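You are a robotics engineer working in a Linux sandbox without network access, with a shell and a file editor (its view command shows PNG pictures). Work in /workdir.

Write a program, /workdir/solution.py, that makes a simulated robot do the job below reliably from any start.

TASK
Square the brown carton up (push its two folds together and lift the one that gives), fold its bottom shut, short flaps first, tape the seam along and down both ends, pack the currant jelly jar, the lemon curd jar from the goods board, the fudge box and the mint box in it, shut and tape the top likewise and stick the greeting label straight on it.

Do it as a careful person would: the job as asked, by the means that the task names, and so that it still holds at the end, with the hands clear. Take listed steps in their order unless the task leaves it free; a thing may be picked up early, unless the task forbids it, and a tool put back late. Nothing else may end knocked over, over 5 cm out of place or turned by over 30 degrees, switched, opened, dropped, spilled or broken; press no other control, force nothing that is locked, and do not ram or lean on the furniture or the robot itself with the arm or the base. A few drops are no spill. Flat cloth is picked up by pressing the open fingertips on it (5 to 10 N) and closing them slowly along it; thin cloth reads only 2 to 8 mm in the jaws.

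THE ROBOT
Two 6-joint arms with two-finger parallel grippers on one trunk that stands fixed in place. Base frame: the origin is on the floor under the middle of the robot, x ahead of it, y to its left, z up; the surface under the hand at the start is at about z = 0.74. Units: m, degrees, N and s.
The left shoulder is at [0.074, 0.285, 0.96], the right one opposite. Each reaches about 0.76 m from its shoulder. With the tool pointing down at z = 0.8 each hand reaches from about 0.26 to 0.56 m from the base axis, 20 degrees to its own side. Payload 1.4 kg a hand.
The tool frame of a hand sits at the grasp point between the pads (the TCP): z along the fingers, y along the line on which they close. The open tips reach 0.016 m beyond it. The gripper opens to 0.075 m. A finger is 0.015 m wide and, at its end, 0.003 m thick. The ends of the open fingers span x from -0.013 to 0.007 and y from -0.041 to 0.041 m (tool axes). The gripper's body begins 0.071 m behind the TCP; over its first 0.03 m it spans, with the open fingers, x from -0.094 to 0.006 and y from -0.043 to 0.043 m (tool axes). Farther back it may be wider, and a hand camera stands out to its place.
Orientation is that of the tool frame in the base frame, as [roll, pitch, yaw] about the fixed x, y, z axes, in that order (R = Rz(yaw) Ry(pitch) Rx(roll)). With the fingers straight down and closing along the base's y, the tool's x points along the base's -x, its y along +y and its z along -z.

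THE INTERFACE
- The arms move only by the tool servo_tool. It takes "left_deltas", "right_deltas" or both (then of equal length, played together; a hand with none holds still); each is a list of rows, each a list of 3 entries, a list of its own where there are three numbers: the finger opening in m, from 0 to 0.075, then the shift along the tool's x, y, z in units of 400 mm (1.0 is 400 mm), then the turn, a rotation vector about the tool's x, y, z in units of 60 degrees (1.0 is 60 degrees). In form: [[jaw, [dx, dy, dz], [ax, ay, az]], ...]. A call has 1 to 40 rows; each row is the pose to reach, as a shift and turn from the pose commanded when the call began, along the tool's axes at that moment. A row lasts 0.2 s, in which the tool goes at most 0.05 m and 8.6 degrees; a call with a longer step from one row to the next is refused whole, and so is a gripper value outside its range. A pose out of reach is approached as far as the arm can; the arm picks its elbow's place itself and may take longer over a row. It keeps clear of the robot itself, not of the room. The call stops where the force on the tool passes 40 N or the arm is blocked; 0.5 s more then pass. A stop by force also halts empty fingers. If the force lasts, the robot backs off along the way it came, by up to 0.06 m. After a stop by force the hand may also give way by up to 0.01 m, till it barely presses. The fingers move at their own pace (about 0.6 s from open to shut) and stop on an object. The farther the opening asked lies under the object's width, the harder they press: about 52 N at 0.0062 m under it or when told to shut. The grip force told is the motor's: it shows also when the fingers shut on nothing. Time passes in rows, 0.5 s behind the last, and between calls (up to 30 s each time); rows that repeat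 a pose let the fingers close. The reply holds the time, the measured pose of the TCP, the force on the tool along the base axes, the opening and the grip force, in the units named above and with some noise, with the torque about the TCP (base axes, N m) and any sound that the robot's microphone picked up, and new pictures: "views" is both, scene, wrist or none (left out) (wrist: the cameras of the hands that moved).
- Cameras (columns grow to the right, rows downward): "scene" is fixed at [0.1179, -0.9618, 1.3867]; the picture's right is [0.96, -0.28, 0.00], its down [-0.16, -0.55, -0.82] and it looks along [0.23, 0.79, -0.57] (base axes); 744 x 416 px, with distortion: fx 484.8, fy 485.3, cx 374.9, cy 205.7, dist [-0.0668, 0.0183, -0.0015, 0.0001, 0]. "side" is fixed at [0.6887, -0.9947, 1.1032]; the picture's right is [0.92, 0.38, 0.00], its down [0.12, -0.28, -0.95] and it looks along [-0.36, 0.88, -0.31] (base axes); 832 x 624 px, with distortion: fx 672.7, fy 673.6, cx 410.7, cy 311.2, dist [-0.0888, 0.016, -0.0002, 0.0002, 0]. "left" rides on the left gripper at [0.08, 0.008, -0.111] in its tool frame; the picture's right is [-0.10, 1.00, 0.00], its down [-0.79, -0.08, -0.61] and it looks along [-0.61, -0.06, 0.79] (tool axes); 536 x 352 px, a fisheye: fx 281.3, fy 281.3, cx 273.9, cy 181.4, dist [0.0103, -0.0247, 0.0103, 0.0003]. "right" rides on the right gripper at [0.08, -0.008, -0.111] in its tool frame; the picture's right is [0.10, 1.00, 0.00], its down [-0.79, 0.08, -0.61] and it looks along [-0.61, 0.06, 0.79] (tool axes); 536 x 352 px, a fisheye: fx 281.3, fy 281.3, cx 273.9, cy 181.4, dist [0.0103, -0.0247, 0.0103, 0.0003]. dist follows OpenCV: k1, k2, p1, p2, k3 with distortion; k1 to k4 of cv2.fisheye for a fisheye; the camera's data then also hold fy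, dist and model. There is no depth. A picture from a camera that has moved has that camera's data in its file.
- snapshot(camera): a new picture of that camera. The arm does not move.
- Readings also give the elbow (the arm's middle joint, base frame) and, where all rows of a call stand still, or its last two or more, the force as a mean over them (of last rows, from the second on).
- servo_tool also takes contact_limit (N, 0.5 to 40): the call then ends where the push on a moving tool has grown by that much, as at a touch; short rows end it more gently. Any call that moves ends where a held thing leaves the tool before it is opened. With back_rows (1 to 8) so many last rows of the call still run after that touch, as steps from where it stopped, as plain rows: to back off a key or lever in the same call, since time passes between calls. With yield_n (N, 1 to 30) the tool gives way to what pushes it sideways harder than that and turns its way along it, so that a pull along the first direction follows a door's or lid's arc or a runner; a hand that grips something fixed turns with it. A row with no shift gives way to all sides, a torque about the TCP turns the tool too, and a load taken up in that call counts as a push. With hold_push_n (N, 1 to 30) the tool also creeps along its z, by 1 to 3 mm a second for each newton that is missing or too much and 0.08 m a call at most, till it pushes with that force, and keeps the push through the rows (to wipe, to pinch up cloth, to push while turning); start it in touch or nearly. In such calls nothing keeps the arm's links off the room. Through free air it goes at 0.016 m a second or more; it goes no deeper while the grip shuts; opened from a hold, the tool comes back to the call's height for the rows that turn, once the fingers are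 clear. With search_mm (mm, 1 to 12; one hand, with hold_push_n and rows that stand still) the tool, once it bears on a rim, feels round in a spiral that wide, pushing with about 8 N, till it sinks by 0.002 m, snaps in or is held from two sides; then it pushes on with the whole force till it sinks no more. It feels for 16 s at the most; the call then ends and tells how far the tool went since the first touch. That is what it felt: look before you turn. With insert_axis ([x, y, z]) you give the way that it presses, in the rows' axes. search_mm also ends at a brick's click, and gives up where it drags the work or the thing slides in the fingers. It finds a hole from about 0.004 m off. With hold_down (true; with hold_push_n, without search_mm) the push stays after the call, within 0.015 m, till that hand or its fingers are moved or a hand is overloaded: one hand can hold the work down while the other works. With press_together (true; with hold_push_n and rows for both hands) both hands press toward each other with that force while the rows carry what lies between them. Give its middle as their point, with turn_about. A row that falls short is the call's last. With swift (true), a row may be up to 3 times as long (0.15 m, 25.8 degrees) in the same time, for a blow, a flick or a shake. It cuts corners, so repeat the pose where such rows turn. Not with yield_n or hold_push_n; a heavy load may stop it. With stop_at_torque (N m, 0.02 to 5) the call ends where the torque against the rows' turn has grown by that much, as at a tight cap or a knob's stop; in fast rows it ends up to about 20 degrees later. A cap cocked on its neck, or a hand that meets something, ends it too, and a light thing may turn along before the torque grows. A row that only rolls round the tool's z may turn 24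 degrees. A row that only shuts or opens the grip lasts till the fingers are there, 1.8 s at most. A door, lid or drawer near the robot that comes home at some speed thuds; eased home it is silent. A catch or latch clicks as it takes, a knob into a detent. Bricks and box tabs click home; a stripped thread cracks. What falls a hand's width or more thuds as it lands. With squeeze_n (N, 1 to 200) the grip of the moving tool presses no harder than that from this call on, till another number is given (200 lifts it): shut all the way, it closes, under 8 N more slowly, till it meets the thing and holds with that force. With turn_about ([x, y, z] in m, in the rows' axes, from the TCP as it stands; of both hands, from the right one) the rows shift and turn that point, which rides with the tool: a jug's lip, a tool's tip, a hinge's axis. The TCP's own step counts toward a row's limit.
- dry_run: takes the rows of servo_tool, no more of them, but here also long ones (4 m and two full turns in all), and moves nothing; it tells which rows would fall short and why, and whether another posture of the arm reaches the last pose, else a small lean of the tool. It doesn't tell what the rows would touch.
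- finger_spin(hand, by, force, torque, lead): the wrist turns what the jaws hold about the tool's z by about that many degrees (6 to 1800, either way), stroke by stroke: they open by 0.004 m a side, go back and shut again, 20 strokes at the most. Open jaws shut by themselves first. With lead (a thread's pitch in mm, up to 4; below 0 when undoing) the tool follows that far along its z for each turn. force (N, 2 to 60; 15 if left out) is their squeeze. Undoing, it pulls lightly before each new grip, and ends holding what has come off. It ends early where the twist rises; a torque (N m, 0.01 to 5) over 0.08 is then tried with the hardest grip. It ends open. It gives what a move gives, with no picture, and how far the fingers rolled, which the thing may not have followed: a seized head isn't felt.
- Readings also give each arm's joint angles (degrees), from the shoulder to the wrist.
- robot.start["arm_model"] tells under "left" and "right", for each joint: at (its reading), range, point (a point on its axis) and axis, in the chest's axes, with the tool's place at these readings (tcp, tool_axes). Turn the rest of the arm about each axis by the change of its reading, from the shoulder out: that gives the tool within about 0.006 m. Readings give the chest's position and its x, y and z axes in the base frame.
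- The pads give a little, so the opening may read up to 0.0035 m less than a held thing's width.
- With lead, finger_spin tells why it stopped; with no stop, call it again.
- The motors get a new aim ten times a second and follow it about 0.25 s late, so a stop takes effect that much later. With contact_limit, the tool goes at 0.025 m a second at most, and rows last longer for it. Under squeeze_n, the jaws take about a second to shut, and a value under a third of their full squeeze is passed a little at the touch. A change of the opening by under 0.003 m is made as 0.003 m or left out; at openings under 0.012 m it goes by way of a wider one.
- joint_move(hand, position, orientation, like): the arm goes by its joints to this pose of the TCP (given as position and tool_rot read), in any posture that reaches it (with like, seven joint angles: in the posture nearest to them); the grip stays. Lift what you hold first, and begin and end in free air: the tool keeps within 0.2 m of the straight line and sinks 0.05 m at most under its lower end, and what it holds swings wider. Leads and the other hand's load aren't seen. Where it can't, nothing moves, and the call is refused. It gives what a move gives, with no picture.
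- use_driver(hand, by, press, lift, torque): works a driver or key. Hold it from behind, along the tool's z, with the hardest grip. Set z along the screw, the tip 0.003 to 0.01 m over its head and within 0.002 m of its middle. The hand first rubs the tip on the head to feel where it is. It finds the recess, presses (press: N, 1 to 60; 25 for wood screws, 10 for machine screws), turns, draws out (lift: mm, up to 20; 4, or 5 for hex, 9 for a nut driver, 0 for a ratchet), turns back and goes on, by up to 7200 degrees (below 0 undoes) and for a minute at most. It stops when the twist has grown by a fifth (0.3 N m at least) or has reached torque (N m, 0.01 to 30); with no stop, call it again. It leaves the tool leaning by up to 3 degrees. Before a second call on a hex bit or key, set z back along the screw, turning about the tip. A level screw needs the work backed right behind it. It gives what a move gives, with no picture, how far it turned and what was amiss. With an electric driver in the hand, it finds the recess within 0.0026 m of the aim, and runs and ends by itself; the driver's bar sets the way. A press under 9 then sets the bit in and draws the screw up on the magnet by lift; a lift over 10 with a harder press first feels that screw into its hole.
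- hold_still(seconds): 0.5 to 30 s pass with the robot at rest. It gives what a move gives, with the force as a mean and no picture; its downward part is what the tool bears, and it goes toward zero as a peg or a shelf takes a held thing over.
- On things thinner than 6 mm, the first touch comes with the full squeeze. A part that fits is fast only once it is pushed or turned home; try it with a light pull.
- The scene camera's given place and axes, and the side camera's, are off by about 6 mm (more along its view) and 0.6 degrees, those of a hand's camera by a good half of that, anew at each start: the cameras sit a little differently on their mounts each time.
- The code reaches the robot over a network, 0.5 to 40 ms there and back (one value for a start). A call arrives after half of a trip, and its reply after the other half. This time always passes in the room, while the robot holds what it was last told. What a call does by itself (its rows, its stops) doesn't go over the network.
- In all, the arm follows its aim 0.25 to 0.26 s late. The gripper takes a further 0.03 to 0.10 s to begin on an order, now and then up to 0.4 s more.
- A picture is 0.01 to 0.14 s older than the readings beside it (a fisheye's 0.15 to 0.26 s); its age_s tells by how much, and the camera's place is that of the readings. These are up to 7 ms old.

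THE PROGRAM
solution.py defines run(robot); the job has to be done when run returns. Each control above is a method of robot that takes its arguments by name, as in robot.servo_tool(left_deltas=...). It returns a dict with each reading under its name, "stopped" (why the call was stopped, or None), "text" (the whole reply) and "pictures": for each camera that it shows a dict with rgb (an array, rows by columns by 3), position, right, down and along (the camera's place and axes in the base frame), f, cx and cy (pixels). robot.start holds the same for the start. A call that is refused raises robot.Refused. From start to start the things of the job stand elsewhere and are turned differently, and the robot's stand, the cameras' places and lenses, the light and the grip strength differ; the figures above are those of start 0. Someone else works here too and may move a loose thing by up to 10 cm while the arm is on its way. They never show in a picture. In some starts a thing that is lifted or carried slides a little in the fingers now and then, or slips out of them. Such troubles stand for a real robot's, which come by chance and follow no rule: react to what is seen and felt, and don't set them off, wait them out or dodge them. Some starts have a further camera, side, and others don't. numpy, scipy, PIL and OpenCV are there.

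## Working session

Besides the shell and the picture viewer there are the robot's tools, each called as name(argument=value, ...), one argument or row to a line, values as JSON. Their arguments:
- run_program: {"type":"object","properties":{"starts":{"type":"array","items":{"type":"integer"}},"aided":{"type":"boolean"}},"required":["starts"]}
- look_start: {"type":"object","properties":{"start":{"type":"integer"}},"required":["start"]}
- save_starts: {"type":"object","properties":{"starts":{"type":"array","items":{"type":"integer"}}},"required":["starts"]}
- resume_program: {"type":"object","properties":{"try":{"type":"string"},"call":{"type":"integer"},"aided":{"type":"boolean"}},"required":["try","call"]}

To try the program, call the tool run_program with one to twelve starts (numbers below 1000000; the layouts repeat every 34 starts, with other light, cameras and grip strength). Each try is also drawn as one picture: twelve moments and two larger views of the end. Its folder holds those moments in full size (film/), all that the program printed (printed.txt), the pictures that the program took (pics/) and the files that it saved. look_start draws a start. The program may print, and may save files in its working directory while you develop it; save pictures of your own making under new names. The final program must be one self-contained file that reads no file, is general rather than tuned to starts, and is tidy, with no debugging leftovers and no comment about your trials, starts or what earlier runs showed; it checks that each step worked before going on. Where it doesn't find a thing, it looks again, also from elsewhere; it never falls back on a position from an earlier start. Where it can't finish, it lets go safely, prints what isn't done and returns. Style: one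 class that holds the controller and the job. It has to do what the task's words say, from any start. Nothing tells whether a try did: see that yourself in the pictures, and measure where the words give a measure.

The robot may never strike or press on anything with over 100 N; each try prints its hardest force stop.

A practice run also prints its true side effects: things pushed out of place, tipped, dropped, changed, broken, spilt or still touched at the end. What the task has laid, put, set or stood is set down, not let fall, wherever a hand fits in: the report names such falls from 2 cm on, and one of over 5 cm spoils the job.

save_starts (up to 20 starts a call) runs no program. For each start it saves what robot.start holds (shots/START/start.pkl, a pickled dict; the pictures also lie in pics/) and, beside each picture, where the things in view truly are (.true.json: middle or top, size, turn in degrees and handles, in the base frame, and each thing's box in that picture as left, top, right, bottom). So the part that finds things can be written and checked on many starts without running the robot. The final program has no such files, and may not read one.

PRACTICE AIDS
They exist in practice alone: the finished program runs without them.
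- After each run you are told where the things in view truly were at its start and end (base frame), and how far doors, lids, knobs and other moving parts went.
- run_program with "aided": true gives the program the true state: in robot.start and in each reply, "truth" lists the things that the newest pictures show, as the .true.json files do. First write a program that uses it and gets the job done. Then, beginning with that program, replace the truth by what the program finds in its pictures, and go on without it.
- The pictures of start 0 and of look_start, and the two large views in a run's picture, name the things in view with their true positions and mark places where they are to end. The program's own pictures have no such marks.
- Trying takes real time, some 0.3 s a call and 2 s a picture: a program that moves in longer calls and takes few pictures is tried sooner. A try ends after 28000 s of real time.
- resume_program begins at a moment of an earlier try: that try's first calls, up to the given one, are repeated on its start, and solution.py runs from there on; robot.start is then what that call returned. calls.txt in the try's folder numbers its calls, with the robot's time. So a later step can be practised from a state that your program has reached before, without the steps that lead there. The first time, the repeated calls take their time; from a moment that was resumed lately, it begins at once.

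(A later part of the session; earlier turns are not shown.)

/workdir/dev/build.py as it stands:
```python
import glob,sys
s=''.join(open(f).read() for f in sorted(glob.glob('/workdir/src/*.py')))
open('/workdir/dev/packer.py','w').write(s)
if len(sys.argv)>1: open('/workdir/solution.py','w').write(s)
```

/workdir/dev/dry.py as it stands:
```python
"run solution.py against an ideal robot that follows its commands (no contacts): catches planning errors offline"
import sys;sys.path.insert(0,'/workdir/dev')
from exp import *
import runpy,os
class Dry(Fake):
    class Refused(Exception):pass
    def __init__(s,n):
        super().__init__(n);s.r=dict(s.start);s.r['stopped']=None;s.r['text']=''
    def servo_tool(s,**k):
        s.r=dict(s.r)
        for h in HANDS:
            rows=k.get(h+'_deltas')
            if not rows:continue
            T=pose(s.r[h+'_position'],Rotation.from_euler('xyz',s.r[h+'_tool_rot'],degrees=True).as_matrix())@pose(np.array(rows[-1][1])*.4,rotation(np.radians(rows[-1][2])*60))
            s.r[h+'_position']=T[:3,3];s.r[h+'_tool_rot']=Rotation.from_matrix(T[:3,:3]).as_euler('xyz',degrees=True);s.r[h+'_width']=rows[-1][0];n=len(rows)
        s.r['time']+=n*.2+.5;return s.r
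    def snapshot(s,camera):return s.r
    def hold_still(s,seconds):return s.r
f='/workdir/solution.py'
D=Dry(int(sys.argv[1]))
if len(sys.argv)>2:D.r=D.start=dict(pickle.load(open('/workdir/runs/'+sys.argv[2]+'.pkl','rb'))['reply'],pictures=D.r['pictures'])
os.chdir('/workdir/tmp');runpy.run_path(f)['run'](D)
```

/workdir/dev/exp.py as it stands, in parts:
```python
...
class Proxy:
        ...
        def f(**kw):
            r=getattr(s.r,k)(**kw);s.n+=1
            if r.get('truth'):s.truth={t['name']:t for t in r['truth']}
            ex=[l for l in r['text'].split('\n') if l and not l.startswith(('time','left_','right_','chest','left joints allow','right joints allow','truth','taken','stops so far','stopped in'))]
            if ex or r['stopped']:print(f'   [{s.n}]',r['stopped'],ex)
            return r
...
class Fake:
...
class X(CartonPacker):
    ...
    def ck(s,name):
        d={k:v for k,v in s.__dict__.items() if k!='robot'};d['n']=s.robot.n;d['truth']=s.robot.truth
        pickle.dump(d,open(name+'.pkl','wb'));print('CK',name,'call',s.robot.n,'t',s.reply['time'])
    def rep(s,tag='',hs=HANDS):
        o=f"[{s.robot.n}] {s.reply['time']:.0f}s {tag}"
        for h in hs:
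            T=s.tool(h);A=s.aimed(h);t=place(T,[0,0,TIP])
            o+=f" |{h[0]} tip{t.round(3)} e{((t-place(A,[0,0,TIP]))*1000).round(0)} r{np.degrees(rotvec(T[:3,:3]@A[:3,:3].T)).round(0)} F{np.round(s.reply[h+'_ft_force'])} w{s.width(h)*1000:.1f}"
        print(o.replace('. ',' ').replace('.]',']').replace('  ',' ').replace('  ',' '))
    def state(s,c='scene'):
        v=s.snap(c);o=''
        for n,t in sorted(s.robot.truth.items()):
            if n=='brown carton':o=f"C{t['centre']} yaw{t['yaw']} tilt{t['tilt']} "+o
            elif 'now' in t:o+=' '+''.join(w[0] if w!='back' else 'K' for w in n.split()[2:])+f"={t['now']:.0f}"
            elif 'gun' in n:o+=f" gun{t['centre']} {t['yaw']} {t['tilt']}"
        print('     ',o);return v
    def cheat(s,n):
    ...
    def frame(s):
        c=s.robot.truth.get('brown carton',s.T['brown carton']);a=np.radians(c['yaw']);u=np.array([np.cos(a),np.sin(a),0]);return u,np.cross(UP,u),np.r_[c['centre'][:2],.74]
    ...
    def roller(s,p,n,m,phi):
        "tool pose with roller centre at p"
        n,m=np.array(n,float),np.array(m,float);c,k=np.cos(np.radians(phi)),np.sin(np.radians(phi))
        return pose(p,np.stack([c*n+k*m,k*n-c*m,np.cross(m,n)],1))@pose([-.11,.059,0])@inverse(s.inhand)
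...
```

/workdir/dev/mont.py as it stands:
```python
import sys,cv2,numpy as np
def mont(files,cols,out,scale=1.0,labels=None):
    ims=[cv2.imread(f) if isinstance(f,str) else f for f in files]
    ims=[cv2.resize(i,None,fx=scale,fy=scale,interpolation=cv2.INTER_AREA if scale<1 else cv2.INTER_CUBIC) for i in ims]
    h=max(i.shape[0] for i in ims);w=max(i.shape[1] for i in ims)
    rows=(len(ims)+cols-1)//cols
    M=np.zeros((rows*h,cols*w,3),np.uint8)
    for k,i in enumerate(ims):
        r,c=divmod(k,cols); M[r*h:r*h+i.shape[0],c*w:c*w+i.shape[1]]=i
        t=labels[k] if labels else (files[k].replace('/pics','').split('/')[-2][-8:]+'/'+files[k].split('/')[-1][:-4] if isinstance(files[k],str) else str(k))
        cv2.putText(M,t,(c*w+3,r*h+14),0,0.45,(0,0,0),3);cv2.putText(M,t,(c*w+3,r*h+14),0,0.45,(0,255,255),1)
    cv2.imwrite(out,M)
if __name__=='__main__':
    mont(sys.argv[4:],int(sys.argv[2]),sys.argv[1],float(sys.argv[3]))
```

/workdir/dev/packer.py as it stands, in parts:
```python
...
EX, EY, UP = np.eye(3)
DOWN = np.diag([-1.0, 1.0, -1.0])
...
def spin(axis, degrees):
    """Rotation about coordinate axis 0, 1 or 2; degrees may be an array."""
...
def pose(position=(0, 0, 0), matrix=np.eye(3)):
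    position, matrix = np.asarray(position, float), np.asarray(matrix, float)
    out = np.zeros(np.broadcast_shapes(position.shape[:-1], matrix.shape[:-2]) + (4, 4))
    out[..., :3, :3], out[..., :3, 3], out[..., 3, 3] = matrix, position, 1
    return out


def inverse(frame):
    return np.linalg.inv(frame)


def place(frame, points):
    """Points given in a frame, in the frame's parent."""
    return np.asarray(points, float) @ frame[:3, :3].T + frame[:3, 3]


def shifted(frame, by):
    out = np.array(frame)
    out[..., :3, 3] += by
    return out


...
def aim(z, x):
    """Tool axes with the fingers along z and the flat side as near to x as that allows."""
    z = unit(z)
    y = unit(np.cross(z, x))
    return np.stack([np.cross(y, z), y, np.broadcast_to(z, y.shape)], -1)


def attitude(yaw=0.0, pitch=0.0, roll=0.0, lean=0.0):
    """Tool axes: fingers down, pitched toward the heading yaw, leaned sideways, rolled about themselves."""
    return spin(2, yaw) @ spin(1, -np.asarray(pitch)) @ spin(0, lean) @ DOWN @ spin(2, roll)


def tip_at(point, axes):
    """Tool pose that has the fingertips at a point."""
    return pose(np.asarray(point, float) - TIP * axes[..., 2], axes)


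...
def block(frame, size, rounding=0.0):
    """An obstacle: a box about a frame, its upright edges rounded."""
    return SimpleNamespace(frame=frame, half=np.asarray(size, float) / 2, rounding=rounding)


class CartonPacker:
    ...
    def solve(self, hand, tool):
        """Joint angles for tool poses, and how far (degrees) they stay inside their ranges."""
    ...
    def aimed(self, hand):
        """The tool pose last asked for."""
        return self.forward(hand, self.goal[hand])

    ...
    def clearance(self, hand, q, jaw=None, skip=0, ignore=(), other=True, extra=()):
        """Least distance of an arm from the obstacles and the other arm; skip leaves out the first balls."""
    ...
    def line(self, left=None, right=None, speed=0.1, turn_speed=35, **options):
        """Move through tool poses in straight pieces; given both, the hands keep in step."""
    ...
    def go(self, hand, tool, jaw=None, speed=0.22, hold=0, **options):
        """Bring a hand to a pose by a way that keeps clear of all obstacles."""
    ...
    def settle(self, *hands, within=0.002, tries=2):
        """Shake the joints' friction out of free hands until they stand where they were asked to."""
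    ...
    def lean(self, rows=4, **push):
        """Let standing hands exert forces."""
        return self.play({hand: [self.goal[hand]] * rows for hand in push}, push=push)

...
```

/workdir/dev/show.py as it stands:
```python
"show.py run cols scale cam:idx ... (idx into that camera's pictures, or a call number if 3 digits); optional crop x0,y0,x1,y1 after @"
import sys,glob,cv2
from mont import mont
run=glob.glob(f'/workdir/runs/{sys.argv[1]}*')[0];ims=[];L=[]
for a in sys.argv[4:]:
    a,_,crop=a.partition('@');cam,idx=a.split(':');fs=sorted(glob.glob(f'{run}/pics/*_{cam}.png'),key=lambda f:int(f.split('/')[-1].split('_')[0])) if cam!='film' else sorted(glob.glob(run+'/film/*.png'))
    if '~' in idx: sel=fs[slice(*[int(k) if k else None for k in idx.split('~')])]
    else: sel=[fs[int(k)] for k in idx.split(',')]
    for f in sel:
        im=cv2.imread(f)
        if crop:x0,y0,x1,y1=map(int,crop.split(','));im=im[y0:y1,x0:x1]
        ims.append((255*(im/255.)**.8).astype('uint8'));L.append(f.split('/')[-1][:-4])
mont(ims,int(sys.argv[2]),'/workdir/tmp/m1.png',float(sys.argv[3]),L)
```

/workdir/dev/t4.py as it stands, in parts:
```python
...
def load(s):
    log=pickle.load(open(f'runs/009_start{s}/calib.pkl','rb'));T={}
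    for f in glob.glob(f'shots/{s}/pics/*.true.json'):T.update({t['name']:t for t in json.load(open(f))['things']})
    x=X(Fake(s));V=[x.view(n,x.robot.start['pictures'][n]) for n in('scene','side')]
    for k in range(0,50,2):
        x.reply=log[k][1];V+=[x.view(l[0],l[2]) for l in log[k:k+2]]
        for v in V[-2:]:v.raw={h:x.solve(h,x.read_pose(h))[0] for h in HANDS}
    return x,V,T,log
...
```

View /workdir/tmp/m1.png

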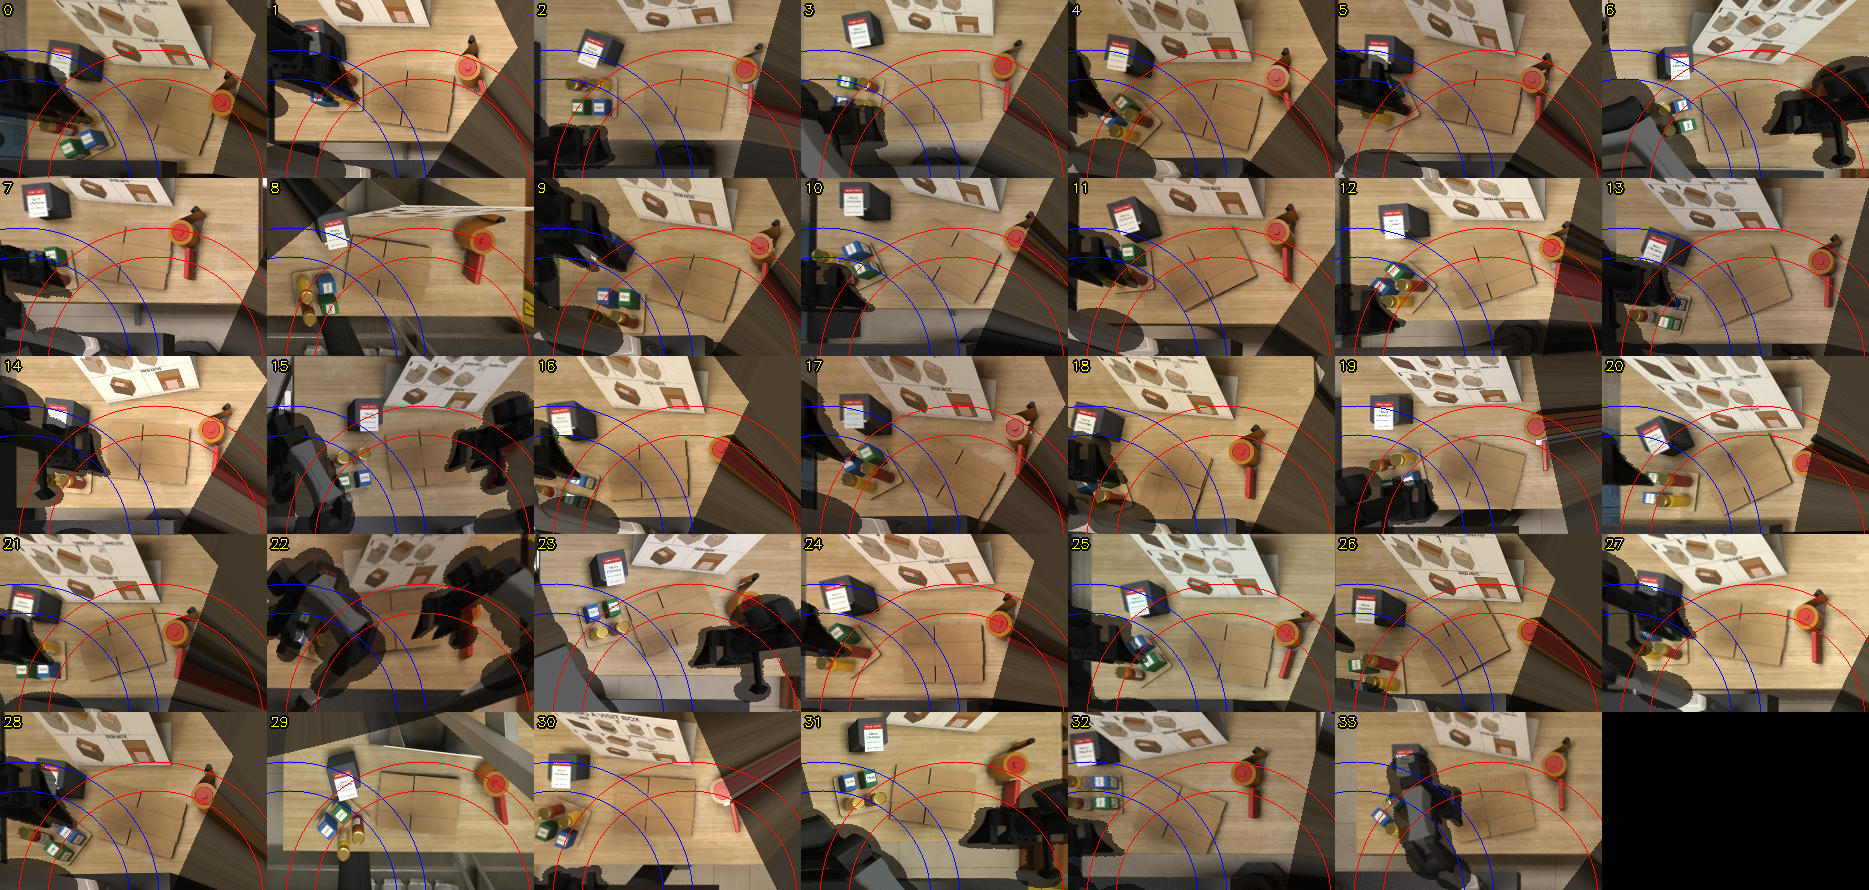

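```bash
cd /workdir; cat > dev/t9.py <<'E'
import sys;sys.path.insert(0,'/workdir/dev')
from exp import *
b=X(Fake(3))
def grip(pitch,flip,yaw=0):
    R=attitude(yaw,pitch,180*flip);return inverse(pose([-.085,-.02,0],R))
for pitch in(0,20,35,50):
  for flip in(0,1):
    b.inhand=grip(pitch,flip)
    # can it be picked up?
    mp=min(b.solve('right',pose([x,y,.769],spin(2,0))@inverse(b.inhand))[1] for x,y in[(.58,-.52),(.62,-.6),(.47,-.55),(.45,-.45)])
    print('pitch',pitch,'flip',flip,'pick',round(mp))
    for zt in(.92,.845):
      o=''
      for psi in range(0,360,15):
        m=spin(2,psi)[:,0];res=[]
        for cx in(.36,.44,.52):
          c=np.array([cx,-.17,zt]);r=.013
          T=[b.roller(c-(.105+r)*m-.05*UP,-UP,m,-15),b.roller(c-(.105)*m+r*UP,-UP,m,-15),b.roller(c+r*UP,-UP,m,-30),b.roller(c+(.105)*m+r*UP,-UP,m,-55),b.roller(c+(.105+r)*m-.055*UP,-UP,m,-55),b.roller(c+(.115+r)*m-.055*UP,-UP,m,-30)]
          q,mg=b.solve('right',np.array(T));cl=b.clearance('right',q,other=False).min()
          res.append(min(mg.min(),cl*1000))
        if max(res)>3:o+=f' {psi}:'+'/'.join(f'{max(v,-9):.0f}' for v in res)
      print('  z',zt,o)
E
python3 dev/t9.py; grep -n "attitude\|grip" runs/019_start3/*.py 2>/dev/null | head
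```

```text
pitch 0 flip 0 pick -142
  z 0.92 
  z 0.845 
pitch 0 flip 1 pick -30
  z 0.92  75:-2/6/9 90:6/15/23 105:13/24/34 120:-1/27/29 135:12/15/22 150:0/0/7
  z 0.845  75:-2/6/13 90:1/14/23 105:4/18/23 120:-9/6/11
pitch 20 flip 0 pick -24
  z 0.92 
  z 0.845 
pitch 20 flip 1 pick -28
  z 0.92  90:-0/3/-9 105:2/10/18 120:-9/18/29 135:-9/27/36 150:-9/15/18 165:12/8/-9
  z 0.845  90:-0/3/9 105:2/10/18 120:-9/18/29 135:-9/20/29 150:-9/3/8
pitch 35 flip 0 pick 33
  z 0.92 
  z 0.845 
pitch 35 flip 1 pick -29
  z 0.92  105:-9/8/-0 120:-6/12/19 135:-9/18/22 150:-9/16/-9 165:10/13/-9
  z 0.845  105:6/8/12 120:-4/12/19 135:-9/18/29 150:-9/16/19 165:10/0/-4
pitch 50 flip 0 pick 26
  z 0.92 
  z 0.845 
pitch 50 flip 1 pick -33
  z 0.92  135:-9/16/-9 165:5/-9/-9
  z 0.845  120:-1/14/16 135:-9/16/22 165:5/14/-9 180:1/4/-9
6:    A=attitude(0,35)
12:    b.grip('right',0);b.rep('grip',['right']);b.ck('grip')
```

```bash
cd /workdir; cat > dev/t9.py <<'E'
import sys;sys.path.insert(0,'/workdir/dev')
from exp import *
b=X(Fake(3))
def grip(pitch,flip,yaw=0):
    R=attitude(yaw,pitch,180*flip);return inverse(pose([-.085,-.02,0],R))
for pitch,yaw in((35,0),(35,30),(35,-30),(55,0)):
    b.inhand=grip(pitch,0,yaw)
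    print('pitch',pitch,yaw)
    zt=.88
    for psi in range(90,300,20):
        m=spin(2,psi)[:,0];o=f'{psi:4d}'
        for cx in(.38,.5):
          c=np.array([cx,-.17,zt]);r=.013
          T=[b.roller(c-(.105+r)*m-.05*UP,-UP,m,-10),b.roller(c+r*UP,-UP,m,-30),b.roller(c+(.105+r)*m-.055*UP,-UP,m,-50),b.roller(c+(.115+r)*m-.055*UP,-UP,m,-30)]
          q,mg=b.solve('right',np.array(T));cl=b.clearance('right',q,other=False)
          o+=f' mg{mg.round()} cl{(cl*1e3).round()} q{np.degrees(q[np.argmin(mg)]).round()}'
        print(o.replace('. ',' ').replace('.]',']').replace('  ',' ').replace('  ',' ')) if yaw==0 and pitch==35 else 0
E
python3 dev/t9.py
```

```text
pitch 35 0
 90 mg[-57 -37 -8 -17] cl[143 140 79 93] q[ 6 -40 151 14 101 175] mg[-56 -59 -42 -42] cl[174 174 120 150] q[ 39 8 104 26 137 -177]
 110 mg[-37 -57 -36 -42] cl[162 161 33 70] q[ 50 -26 133 24 131 175] mg[-39 -44 -51 -60] cl[175 174 112 144] q[ 53 11 117 5 133 178]
 130 mg[-20 -34 -62 -61] cl[174 145 4 67] q[ 87 -5 143 10 154 180] mg[-23 -27 -30 -41] cl[169 172 101 136] q[ 48 -10 141 -8 114 159]
 150 mg[ -0 -12 -42 -39] cl[173 143 10 67] q[ 94 -42 167 6 145 160] mg[ -4 -9 -14 -22] cl[152 173 73 116] q[ 31 -28 153 -5 82 140]
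 170 mg[ 23 19 -21 7] cl[161 161 -28 67] q[ 68 -109 170 52 105 131] mg[-27 17 4 12] cl[ 99 175 70 120] q[-5 68 14 82 36 98]
 190 mg[ 0 14 -4 2] cl[133 175 27 69] q[-51 -12 154 92 38 -25] mg[-158 15 10 18] cl[ 95 165 85 147] q[ -1 70 14 102 35 71]
 210 mg[-81 -17 -10 -12] cl[ 97 167 48 98] q[ 5 69 14 121 38 48] mg[-285 -45 -11 -15] cl[ 90 108 121 156] q[ 4 73 14 119 39 47]
 230 mg[-154 -40 -23 -25] cl[ 92 145 79 128] q[ 12 71 14 132 45 31] mg[-371 -168 -40 -47] cl[ 86 100 114 108] q[ 10 75 14 130 46 29]
 250 mg[-193 -82 -43 -43] cl[ 88 103 114 124] q[ 19 73 14 139 53 19] mg[-411 -272 -177 -188] cl[83 95 70 83] q[ 16 76 14 138 56 16]
 270 mg[-199 -150 -139 -121] cl[85 99 72 85] q[ 27 73 14 144 63 8] mg[-407 -357 -349 -329] cl[81 92 70 81] q[ 22 76 14 142 67 5]
 290 mg[-176 -200 -262 -218] cl[83 96 72 84] q[ -8 82 14 152 90 -56] mg[-365 -416 -506 -451] cl[80 90 70 79] q[ -7 83 14 151 89 -55]
pitch 35 30
pitch 35 -30
pitch 55 0
```

```bash
cd /workdir; cat >> dev/exp.py <<'E'
    def cartonballs(s,B,tool):
        p=np.array([(x,y,z,.012) for x in(-.095,0,.095) for y in(-.065,0,.065) for z in(-.116,-.04,.04,.116) if x or y])
        p[:,:3]=place(inverse(tool)@B,p[:,:3]);return SimpleNamespace(mass=.15,centre=(inverse(tool)@B)[:3,3],balls=p)
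E
cat > dev/t10.py <<'E'
import sys;sys.path.insert(0,'/workdir/dev')
from exp import *
b=X(Fake(3));b.cheat(3)
for cx,yaw in((.40,-90),(.40,-120),(.47,-90),(.47,-60),(.55,-90)):
  u=spin(2,yaw)[:,0];w=np.cross(UP,u);B=pose([cx,-.17,.74+.076],np.stack([u,-UP,w],1))
  res=[]
  for flap in('back','right'):
   for s in((-.07,0,.07) if flap=='back' else(-.05,0,.04)):
    for th in range(-60,61,15):
     for fl in(1,-1):
      along,p=(EX,np.array([s,-.075,-.115])) if flap=='back' else(EY,np.array([.105,s,-.11]))
      z=np.cos(np.radians(th))*UP+np.sin(np.radians(th))*along
      G=pose(p,aim(z,fl*along))
      T0=B@G;pre=shifted(T0,-.04*T0[:3,2])
      q,m=b.solve('right',np.array([pre,T0,shifted(T0,.06*UP)]));c=b.clearance('right',q,other=False,jaw=.03).min()
      for fy in(0,180):
        F=pose([.45,-.17,.74+.128],spin(2,fy)@spin(0,180));q2,m2=b.solve('right',np.array([F@G,shifted(F@G,.03*UP)]))
        res.append((round(min(m.min(),m2.min(),c*1000)),flap,s,th,fl,fy,round(m.min()),round(m2.min()),round(c*1e3),np.degrees(q2[0]-q[1]).round().tolist()))
  res.sort(key=lambda r:-r[0]);print(cx,yaw)
  for f in('back','right'):
    for r in[r for r in res if r[1]==f][:2]:print('  ',r)
E
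python3 dev/t10.py
```

```text
0.4 -90
   (-24, 'back', -0.07, 0, 1, 0, -20, -19, -24, [-42.0, -30.0, -69.0, 184.0, -78.0, -59.0])
   (-26, 'back', 0, 45, 1, 0, -26, -23, -24, [-24.0, -53.0, 19.0, -90.0, -44.0, -236.0])
   (7, 'right', -0.05, 60, 1, 180, 23, 7, 29, [-24.0, 43.0, -39.0, 54.0, -58.0, 52.0])
   (-8, 'right', -0.05, 45, 1, 180, 10, 11, -8, [-23.0, 49.0, -53.0, 63.0, -48.0, 64.0])
0.4 -120
   (-26, 'back', 0, -30, 1, 180, -24, 38, -26, [-65.0, -37.0, -61.0, 155.0, -69.0, 93.0])
   (-26, 'back', 0.07, 45, -1, 0, -26, 49, -25, [-39.0, -33.0, -21.0, -75.0, -19.0, 113.0])
   (7, 'right', -0.05, 60, 1, 180, 29, 7, 29, [-55.0, 37.0, -33.0, 37.0, -82.0, -6.0])
   (-8, 'right', -0.05, 45, 1, 180, 23, 11, -8, [-64.0, 29.0, -39.0, 35.0, -86.0, -6.0])
0.47 -90
   (-16, 'back', 0, 45, -1, 0, -16, 53, -16, [-23.0, -41.0, -17.0, -66.0, -56.0, 121.0])
   (-17, 'back', 0.07, 60, -1, 0, -17, 53, 19, [-16.0, -36.0, -16.0, -91.0, -48.0, 110.0])
   (19, 'right', 0, 60, 1, 180, 30, 19, 36, [-13.0, 10.0, -26.0, 60.0, -61.0, 70.0])
   (17, 'right', 0.04, 60, 1, 180, 25, 17, 23, [-5.0, -3.0, -24.0, 58.0, -62.0, 85.0])
0.47 -60
   (-11, 'back', 0.07, -30, 1, 180, -11, 38, 21, [38.0, -49.0, -44.0, 142.0, 93.0, 110.0])
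   (-15, 'back', 0, -45, 1, 180, -15, 59, 48, [30.0, -53.0, -7.0, -71.0, 91.0, -86.0])
   (21, 'right', 0, 45, 1, 180, 35, 21, 65, [8.0, -8.0, -22.0, 71.0, -16.0, 116.0])
   (19, 'right', 0, 60, 1, 180, 50, 19, 63, [-1.0, -5.0, -6.0, 50.0, -41.0, 107.0])
0.55 -90
   (-8, 'back', -0.07, 30, -1, 0, -8, 32, 8, [-14.0, -37.0, -43.0, 140.0, -63.0, -63.0])
   (-13, 'back', -0.07, 30, 1, 0, -9, -13, 39, [-7.0, -54.0, -0.0, 115.0, -62.0, -55.0])
   (21, 'right', 0, 45, 1, 180, 29, 21, 65, [-9.0, -7.0, -26.0, 83.0, -47.0, 80.0])
   (19, 'right', 0, 60, 1, 180, 47, 19, 63, [-12.0, -5.0, -7.0, 56.0, -60.0, 71.0])
```

```bash
cd /workdir; cat > solution.py <<'E'
import sys;sys.path.insert(0,'/workdir/dev')
from exp import *
def run(robot):
    b=X(robot,'026_start3/sq')
    u,w,C=b.frame();M=np.array([u,w,UP]);W=lambda *p:C+np.array(p)@M;RR=b.aimed('right')[:3,:3]
    arc=lambda a,r=.15:W(.105+r*np.cos(np.radians(a)),-.11,-.002+r*np.sin(np.radians(a)))
    def to(A,T,r=.15):
        a=A[-1];c,s=np.cos(np.radians(a)),np.sin(np.radians(a));f=T*(c*UP-s*u)
        b.line([b.aimed('left')]*len(A),[tip_at(arc(a,r),RR) for a in A],speed=.08,push={'right':f,'left':-12*UP-(f@u)*u},hold=1);b.rep(a,['right'])
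    to([90,110,125,133],3);b.state('side');to([120,100,85,65],0);b.state('side')
    b.lean(left=0*UP);L=b.aimed('left');b.line(shifted(L,-.03*w+.015*UP),speed=.05);b.state('side')
    b.obstacles['c']=block(pose(W(.013,0,.077),M.T),[.245,.256,.154])
    b.go('left',tip_at([.3,.15,.97],DOWN));b.ck('p1')
    a=np.radians(79.5);d=np.cos(a)*u+np.sin(a)*UP;n=np.cross(w,d)
    th=np.radians(45);z=np.cos(th)*w-np.sin(th)*d
    T=pose(W(.105,-.113,.002)+.075*d,aim(z,-d))
    b.go('right',shifted(T,-.06*z),.03,ignore=['c']);b.settle('right');b.line(right=T,speed=.05);b.settle('right');b.rep();b.state('right')
    b.grip('right',0);b.rep();b.state('side');b.ck('g')
    del b.obstacles['c']
    B=pose(W(0,0,.002)+.075*d,np.stack([-n*np.sign(-n@u),-d,w],1));G=inverse(B)@T
    b.load['right']=b.cartonballs(B,T)
    b.line(right=shifted(T,.06*UP),speed=.05);b.rep();b.state('side')
    F=pose([.45,-.17,.74+.128],spin(2,180)@spin(0,180))@G
    b.go('right',shifted(F,.03*UP),speed=.15);b.rep();b.state('side')
    b.line(right=F,speed=.03);b.rep();b.state('side');b.load['right']=None
    b.grip('right',.03);b.line(right=shifted(F,-.05*F[:3,2]+.02*UP));b.state('side');b.ck('p3')
E
python3 dev/dry.py 3 026_start3/sq | grep -v "^  *C\[" | cut -c1-250
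```

```text
[40] 57s 133 |r tip[ 0.352 -0.161 0.837] e[-12 3 -11] r[0 2 0] F[-1 1 -0] w0.0
[42] 61s 65 |r tip[ 0.372 -0.332 0.873] e[-1 -2 -1] r[-0 0 -0] F[-1 1 -0] w0.0
CK p1 call 47 t 66.9
[52] 76s |l tip[0.283 0.145 0.99 ] e[-17 -5 20] r[-10 -10 1] F[-1 2 15] w0.0 |r tip[ 0.377 -0.279 0.804] e[-1 -1 -1] r[-0 0 -0] F[-1 1 -0] w30.0
[54] 77s |l tip[0.283 0.145 0.99 ] e[-17 -5 20] r[-10 -10 1] F[-1 2 15] w0.0 |r tip[ 0.377 -0.279 0.804] e[-1 -1 -1] r[-0 0 -0] F[-1 1 -0] w0.0
CK g call 55 t 76.90000000000002
[56] 79s |l tip[0.283 0.145 0.99 ] e[-17 -5 20] r[-10 -10 1] F[-1 2 15] w0.0 |r tip[ 0.389 -0.276 0.879] e[11 2 14] r[ 1 -3 0] F[-1 1 -0] w0.0
[58] 83s |l tip[0.283 0.145 0.99 ] e[-17 -5 20] r[-10 -10 1] F[-1 2 15] w0.0 |r tip[ 0.349 -0.175 1.001] e[2 3 1] r[ 1 -1 -0] F[-1 1 -0] w0.0
[60] 85s |l tip[0.283 0.145 0.99 ] e[-17 -5 20] r[-10 -10 1] F[-1 2 15] w0.0 |r tip[ 0.348 -0.176 0.971] e[2 3 1] r[ 1 -1 -0] F[-1 1 -0] w0.0
CK p3 call 64 t 87.40000000000002
```

resume_program(
  try="026_start3",
  call=39,
  aided=true,
)

```text
start 3: the program ran to its end; ended at 84 s after 22 calls; force stops 0; side effects: none; picture: runs/028_start3/film.png
truly, at the start (base frame, m): brown carton middle [0.469, -0.156, 0.742], turned -86.0 degrees; currant jelly jar middle [0.5, 0.061, 0.784], turned 170.0 degrees; brown carton inside top [0.425, -0.159, 0.818], turned -86.0 degrees; lemon curd jar middle [0.411, 0.077, 0.784], turned 170.0 degrees; fudge box middle [0.516, 0.155, 0.769], turned 170.0 degrees; mint box middle [0.427, 0.17, 0.769], turned 170.0 degrees; greeting label middle [0.71, 0.081, 0.815], turned -79.0 degrees; brown carton left bottom flap middle [0.382, -0.132, 0.748], turned to 0.0 degrees (shut 90.0, open 0.0); brown carton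 front bottom flap middle [0.38, -0.162, 0.742], turned to 0.0 degrees (shut 90.0, open 0.0); brown carton left wall middle [0.467, -0.126, 0.748], turned to 2.0 degrees (shut 90.0, open 0.0); brown carton back bottom flap middle [0.391, -0.312, 0.751], turned to 0.0 degrees (shut 90.0, open 0.0); brown carton right bottom flap middle [0.397, -0.341, 0.744], turned to -0.0 degrees (shut 90.0, open 0.0); brown carton left top flap middle [0.552, -0.12, 0.748], turned to 0.0 degrees (shut 90.0, open 0.0); goods board middle [0.463, 0.115, 0.744], turned 170.0 degrees; brown carton back wall middle [0.479, -0.305, 0.751], turned to 178.0 degrees (shut 90.0, open 0.0); brown carton front top flap middle [0.558, -0.15, 0.742], turned to 0.0 degrees (shut 90.0, open 0.0)
truly, at the end (base frame, m): brown carton middle [0.501, -0.142, 0.742], turned -83.0 degrees; currant jelly jar middle [0.5, 0.061, 0.784], turned 170.0 degrees; brown carton inside top [0.456, -0.148, 0.818], turned -83.0 degrees; lemon curd jar middle [0.411, 0.077, 0.784], turned 170.0 degrees; fudge box middle [0.516, 0.155, 0.769], turned 170.0 degrees; mint box middle [0.427, 0.17, 0.769], turned 170.0 degrees; greeting label middle [0.71, 0.081, 0.815], turned -79.0 degrees; brown carton back bottom flap middle [0.417, -0.191, 0.89], turned to 0.1 degrees (shut 90.0, open 0.0); brown carton back wall middle [0.505, -0.18, 0.89], turned to 104.8 degrees (shut 90.0, open 0.0); brown carton right bottom flap middle [0.433, -0.277, 0.816], turned to 1.4 degrees (shut 90.0, open 0.0); brown carton left bottom flap middle [0.405, -0.066, 0.817], turned to 0.2 degrees (shut 90.0, open 0.0); brown carton right wall middle [0.517, -0.267, 0.816], turned to 75.2 degrees (shut 90.0, open 0.0); brown carton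 back top flap middle [0.594, -0.168, 0.89], turned to 0.0 degrees (shut 90.0, open 0.0); goods board middle [0.463, 0.115, 0.744], turned 170.0 degrees; brown carton front bottom flap middle [0.412, -0.154, 0.742], turned to 0.1 degrees (shut 90.0, open 0.0); brown carton left wall middle [0.489, -0.055, 0.817], turned to 75.2 degrees (shut 90.0, open 0.0)
truly, parts that move: brown carton left bottom flap turns from 90 (shut) to 0 (open) degrees: 0 at the start, 0 to 0.2 on the way, 0.2 at the end; brown carton front bottom flap turns from 90 (shut) to 0 (open) degrees: 0 at the start, -1.4 to 0.1 on the way, 0.1 at the end; brown carton left wall turns from 90 (shut) to 0 (open) degrees: 2 at the start, 2 to 135 on the way, 75.2 at the end; brown carton back bottom flap turns from 90 (shut) to 0 (open) degrees: 0 at the start, -0.9 to 1.6 on the way, 0.1 at the end; brown carton right bottom flap turns from 90 (shut) to 0 (open) degrees: -0 at the start, -0 to 4.3 on the way, 1.4 at the end; brown carton left top flap turns from 90 (shut) to 0 (open) degrees: 0 at the start, 0 to 0 on the way, 0 at the end; brown carton back wall turns from 90 (shut) to 0 (open) degrees: 178 at the start, 45 to 178 on the way, 104.8 at the end; brown carton front top flap turns from 90 (shut) to 0 (open) degrees: 0 at the start, 0 to 0.5 on the way, 0.5 at the end
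[40] 58s 133 |r tip[ 0.361 -0.168 0.847] e[-4 -3 -1] r[-0 1 -0] F[ 0 -5 6] w0.0
      C[0.474, -0.156, 0.742] yaw-87.0 tilt1  Kbf=-1 Kw=45 fbf=-1 ftf=0 lbf=0 lw=135 rbf=4 rtf=-0 rw=135
[42] 61s 65 |r tip[ 0.372 -0.331 0.873] e[-1 -1 -1] r[-0 0 -0] F[-2 2 -0] w0.0
      C[0.474, -0.156, 0.742] yaw-87.0 tilt0  Kbf=-1 Kw=102 fbf=-0 ftf=0 lbf=0 lw=78 rbf=2 rtf=-0 rw=78
      C[0.476, -0.157, 0.742] yaw-87.0 tilt0  Kbf=-1 Ktf=0 Kw=103 fbf=-0 lbf=0 lw=77 rbf=2 rtf=-0 rw=77
CK p1 call 47 t 67.7
[49] 71s |l tip[0.299 0.151 0.969] e[-1 1 -1] r[0 0 0] F[ 3 -1 1] w0.0 |r tip[ 0.377 -0.279 0.805] e[-1 -1 -1] r[-0 0 -0] F[-5 -1 3] w30.0
      C[0.497, -0.141, 0.742] yaw-84.0 tilt0  Kbf=2 Ktf=0 Kw=103 fbf=0 lbf=0 lw=77 rbf=1 rtf=-0 rw=77
[51] 72s |l tip[0.299 0.151 0.969] e[-1 1 -1] r[0 0 0] F[ 2 -2 0] w0.0 |r tip[ 0.377 -0.278 0.804] e[-1 -0 -1] r[-0 0 0] F[-1 1 1] w0.0
      C[0.497, -0.141, 0.742] yaw-84.0 tilt0  Kbf=2 Ktf=0 Kw=104 fbf=0 lbf=0 lw=76 rbf=1 rtf=-0 rw=76
CK g call 52 t 72.4
[53] 74s |l tip[0.299 0.151 0.969] e[-1 1 -1] r[0 0 0] F[ 1 -0 1] w0.0 |r tip[ 0.386 -0.276 0.874] e[8 2 9] r[ 0 -2 -0] F[ 0 -1 -4] w0.0
      C[0.5, -0.142, 0.742] yaw-83.0 tilt0  Kbf=0 Ktf=0 Kw=105 fbf=0 lbf=0 lw=75 rbf=1 rtf=-0 rw=75
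[55] 79s |l tip[0.299 0.151 0.969] e[-1 1 -1] r[0 0 0] F[ 3 -1 0] w0.0 |r tip[ 0.35 -0.177 1.006] e[4 1 5] r[ 1 -2 0] F[ 0 -1 2] w0.0
      C[0.501, -0.142, 0.742] yaw-83.0 tilt0  Kbf=0 Ktf=0 Kw=105 fbf=0 lbf=0 lw=75 rbf=1 rw=75
[57] 81s |l tip[0.299 0.151 0.969] e[-1 1 -1] r[0 0 0] F[ 2 -1 1] w0.0 |r tip[ 0.35 -0.177 0.976] e[3 1 5] r[ 1 -2 0] F[ 0 -1 1] w0.0
      C[0.501, -0.142, 0.742] yaw-83.0 tilt0  Kbf=0 Ktf=0 Kw=105 fbf=0 lbf=0 lw=75 rbf=1 rw=75
      C[0.501, -0.142, 0.742] yaw-83.0 tilt0  Kbf=0 Ktf=0 Kw=105 fbf=0 lbf=0 lw=75 rbf=1 rw=75
CK p3 call 61 t 83.6
```

```bash
cd /workdir/dev; python3 show.py 028 4 .55 side:-6,-5,-4,-3,-2,-1 right:-1
```

```text
(no output)
```

View /workdir/tmp/m1.png

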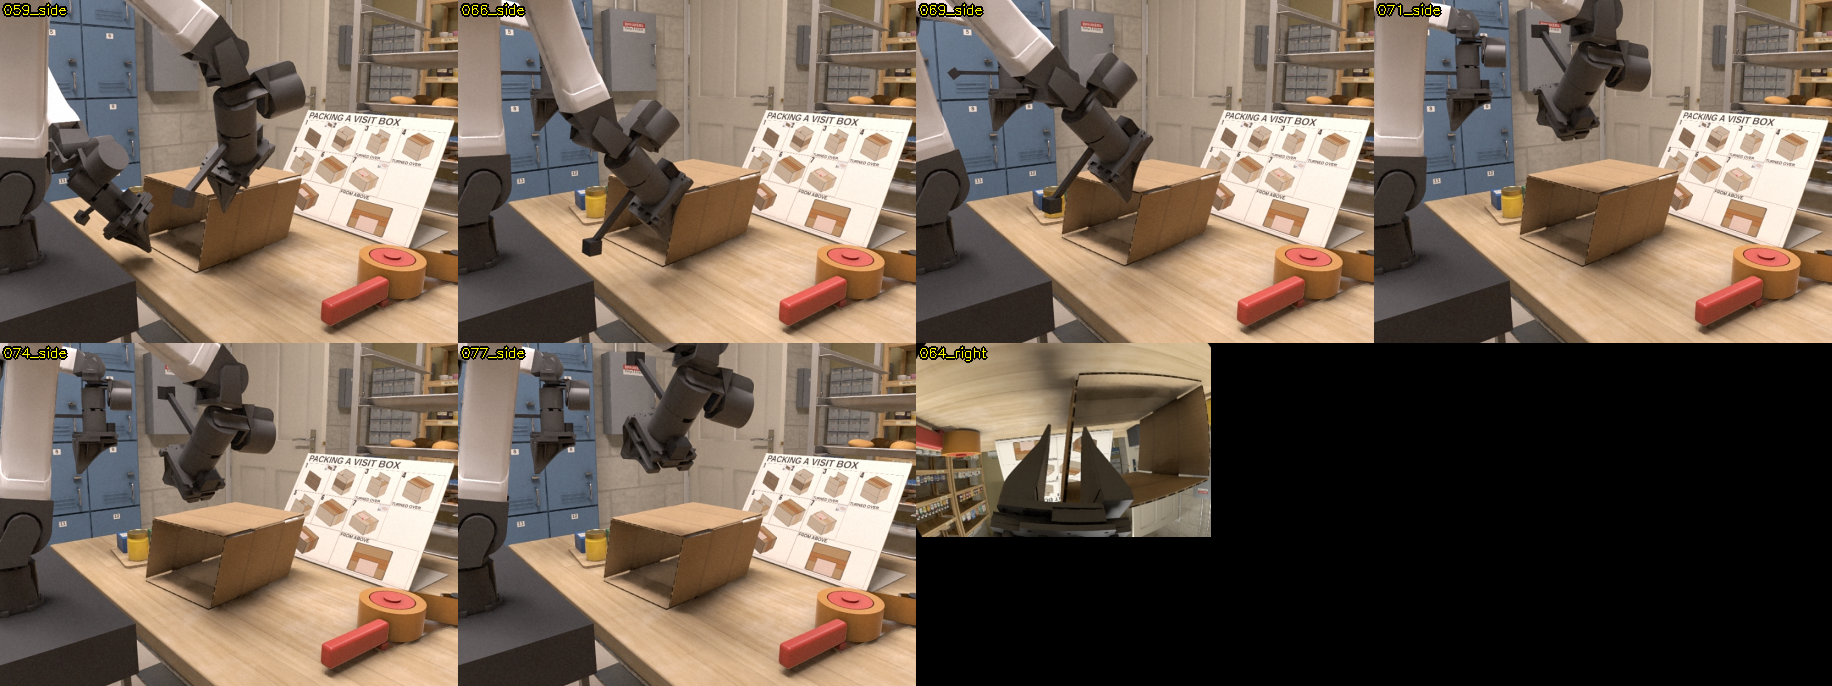

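```bash
cd /workdir; cat >> dev/exp.py <<'E'
    def sides(s,B,shear=0):
        "frames of the four walls: origin middle, x along the wall, y outward, z toward the top"
        d=spin(2,shear)@EY;out={}
        for name,c,n,L in(('front',.075*d,EY,.21),('back',-.075*d,-EY,.21),('right',.105*EX,spin(2,shear)@EX,.15),('left',-.105*EX,-spin(2,shear)@EX,.15)):
            out[name]=(B@pose(c,np.stack([np.cross(n,UP),n,UP],1)),L)
        return out
    def plates(s,B,shear=0,ang={}):
        for k in[k for k in s.obstacles if k.startswith('c ')]:del s.obstacles[k]
        for name,(F,L) in s.sides(B,shear).items():
            s.obstacles['c wall '+name]=block(F,[L,.0035,.101])
            for end,sg in(('top',1),('bottom',-1)):
                s.obstacles[f'c {end} {name}']=block(F@pose([0,0,sg*.0505],spin(0,sg*ang.get(end+' '+name,0)))@pose([0,0,sg*.0385]),[L-.004,.0035,.077])
E
cat > dev/t10.py <<'E'
import sys;sys.path.insert(0,'/workdir/dev')
from exp import *
b=X(Fake(3));b.cheat(3)
for cx,yaw in((.42,-90),(.42,-120),(.47,-87),(.47,-60),(.55,-90)):
  u=spin(2,yaw)[:,0];w=np.cross(UP,u);B=pose([cx,-.16,.74+.076],np.stack([u,-UP,w],1))
  b.plates(B,12);S=b.sides(B,12)
  res=[]
  for hand,flap in(('right','back'),('right','right'),('right','left'),('left','left'),('left','back')):
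   F,L=S[flap]
   g=[(s,th,fl) for s in np.linspace(-L/2+.02,L/2-.02,7) for th in range(-70,71,10) for fl in(1,-1)]
   G=inverse(B)@F@np.array([pose([s,0,-.115],aim(np.cos(np.radians(th))*UP+np.sin(np.radians(th))*EX,fl*EX)) for s,th,fl in g])
   T0=B@G;q,m=b.solve(hand,np.stack([shifted(T0,-.04*T0[:,:3,2]),T0],1));c=b.clearance(hand,q,other=False,jaw=.03,ignore=['c bottom '+flap]).min(1);m=m.min(1)
   for fy in range(0,360,30):
     E=pose([.43,-.16,.74+.128],spin(2,fy)@spin(0,180));q2,m2=b.solve(hand,np.stack([E@G,shifted(E@G,.02*UP)],1));m2=m2.min(1)
     for i in range(len(g)):res.append((round(min(m[i],m2[i],c[i]*1000)),hand,flap,np.round(g[i],3).tolist(),fy,round(m[i]),round(m2[i]),round(c[i]*1e3),np.degrees(q2[i,0]-q[i,1]).round().tolist()))
  res.sort(key=lambda r:-r[0]);print(cx,yaw)
  for hf in(('right','back'),('right','right'),('right','left'),('left','left'),('left','back')):
    for r in[r for r in res if r[1:3]==hf][:1]:print('  ',r)
E
python3 dev/t10.py
```

```text
0.42 -90
   (-3, 'right', 'back', [-0.085, 70.0, -1.0], 150, 2, 10, -3, [95.0, -57.0, -10.0, -28.0, 142.0, -8.0])
   (-3, 'right', 'right', [0.055, -70.0, -1.0], 60, 35, 0, -3, [61.0, 62.0, -78.0, 56.0, 80.0, -67.0])
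   (5, 'right', 'left', [-0.018, 60.0, -1.0], 60, 5, 22, 7, [-28.0, -18.0, -23.0, 43.0, 37.0, 183.0])
   (6, 'left', 'left', [-0.018, 60.0, -1.0], 0, 6, 33, 7, [-24.0, -12.0, -11.0, -20.0, -78.0, 77.0])
   (-8, 'left', 'back', [-0.085, -60.0, -1.0], 30, 13, -7, -8, [-6.0, 7.0, -71.0, 146.0, 58.0, -190.0])
0.42 -120
   (-18, 'right', 'back', [0.085, 10.0, -1.0], 90, -18, 5, -15, [-57.0, -39.0, -27.0, 138.0, -77.0, 169.0])
   (-3, 'right', 'right', [0.055, -70.0, -1.0], 60, 26, 0, -3, [34.0, 75.0, -87.0, 54.0, 59.0, -120.0])
   (32, 'right', 'left', [0.0, 50.0, -1.0], 60, 39, 34, 32, [-38.0, -47.0, 10.0, 22.0, 5.0, 143.0])
   (-8, 'left', 'left', [-0.055, 20.0, 1.0], 0, 30, -8, -3, [-10.0, 13.0, -75.0, 119.0, -44.0, 126.0])
   (-3, 'left', 'back', [0.0, -70.0, 1.0], 0, -3, 26, 9, [12.0, -18.0, -44.0, 96.0, 107.0, 116.0])
0.47 -87
   (-6, 'right', 'back', [-0.057, 70.0, -1.0], 150, -6, 11, -3, [74.0, -63.0, 6.0, -53.0, 150.0, -28.0])
   (-2, 'right', 'right', [0.018, -30.0, -1.0], 60, -2, 5, -2, [49.0, 41.0, -115.0, 131.0, 41.0, -100.0])
   (10, 'right', 'left', [0.0, 20.0, 1.0], 60, 14, 10, 10, [-31.0, -30.0, -43.0, 126.0, -26.0, -149.0])
   (4, 'left', 'left', [-0.037, 50.0, -1.0], 0, 4, 37, 11, [-21.0, -13.0, -17.0, 1.0, -80.0, 73.0])
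   (-4, 'left', 'back', [-0.057, -70.0, 1.0], 0, 14, 30, -4, [-12.0, -18.0, -28.0, 77.0, 51.0, 112.0])
0.47 -60
   (-7, 'right', 'back', [0.028, 50.0, -1.0], 120, -7, 10, -7, [50.0, -41.0, -24.0, -20.0, 132.0, 3.0])
   (6, 'right', 'right', [0.018, -10.0, -1.0], 210, 6, 7, 10, [24.0, -26.0, -58.0, 159.0, 46.0, 74.0])
   (-5, 'right', 'left', [0.037, 30.0, 1.0], 30, -5, 10, -3, [2.0, -23.0, -67.0, 159.0, 34.0, -84.0])
   (-53, 'left', 'left', [0.055, 70.0, 1.0], 0, -53, -40, -19, [-11.0, -47.0, 83.0, -106.0, -69.0, 67.0])
   (-7, 'left', 'back', [-0.085, -60.0, -1.0], 30, 25, -7, -2, [-7.0, -8.0, -35.0, 125.0, 27.0, -190.0])
0.55 -90
   (0, 'right', 'back', [0.057, -20.0, -1.0], 90, 1, 14, 0, [-51.0, -43.0, -26.0, 157.0, -90.0, 176.0])
   (2, 'right', 'right', [0.0, -20.0, -1.0], 210, 2, 6, 4, [-5.0, -20.0, -63.0, 160.0, -17.0, 56.0])
   (10, 'right', 'left', [0.0, 20.0, 1.0], 60, 28, 10, 10, [-20.0, -37.0, -27.0, 121.0, -19.0, -144.0])
   (-8, 'left', 'left', [-0.055, 20.0, 1.0], 0, 18, -8, -3, [-13.0, -6.0, -35.0, 83.0, -73.0, 105.0])
   (14, 'left', 'back', [0.0, -50.0, 1.0], 0, 14, 20, 20, [-5.0, -16.0, -47.0, 117.0, 30.0, 129.0])
```

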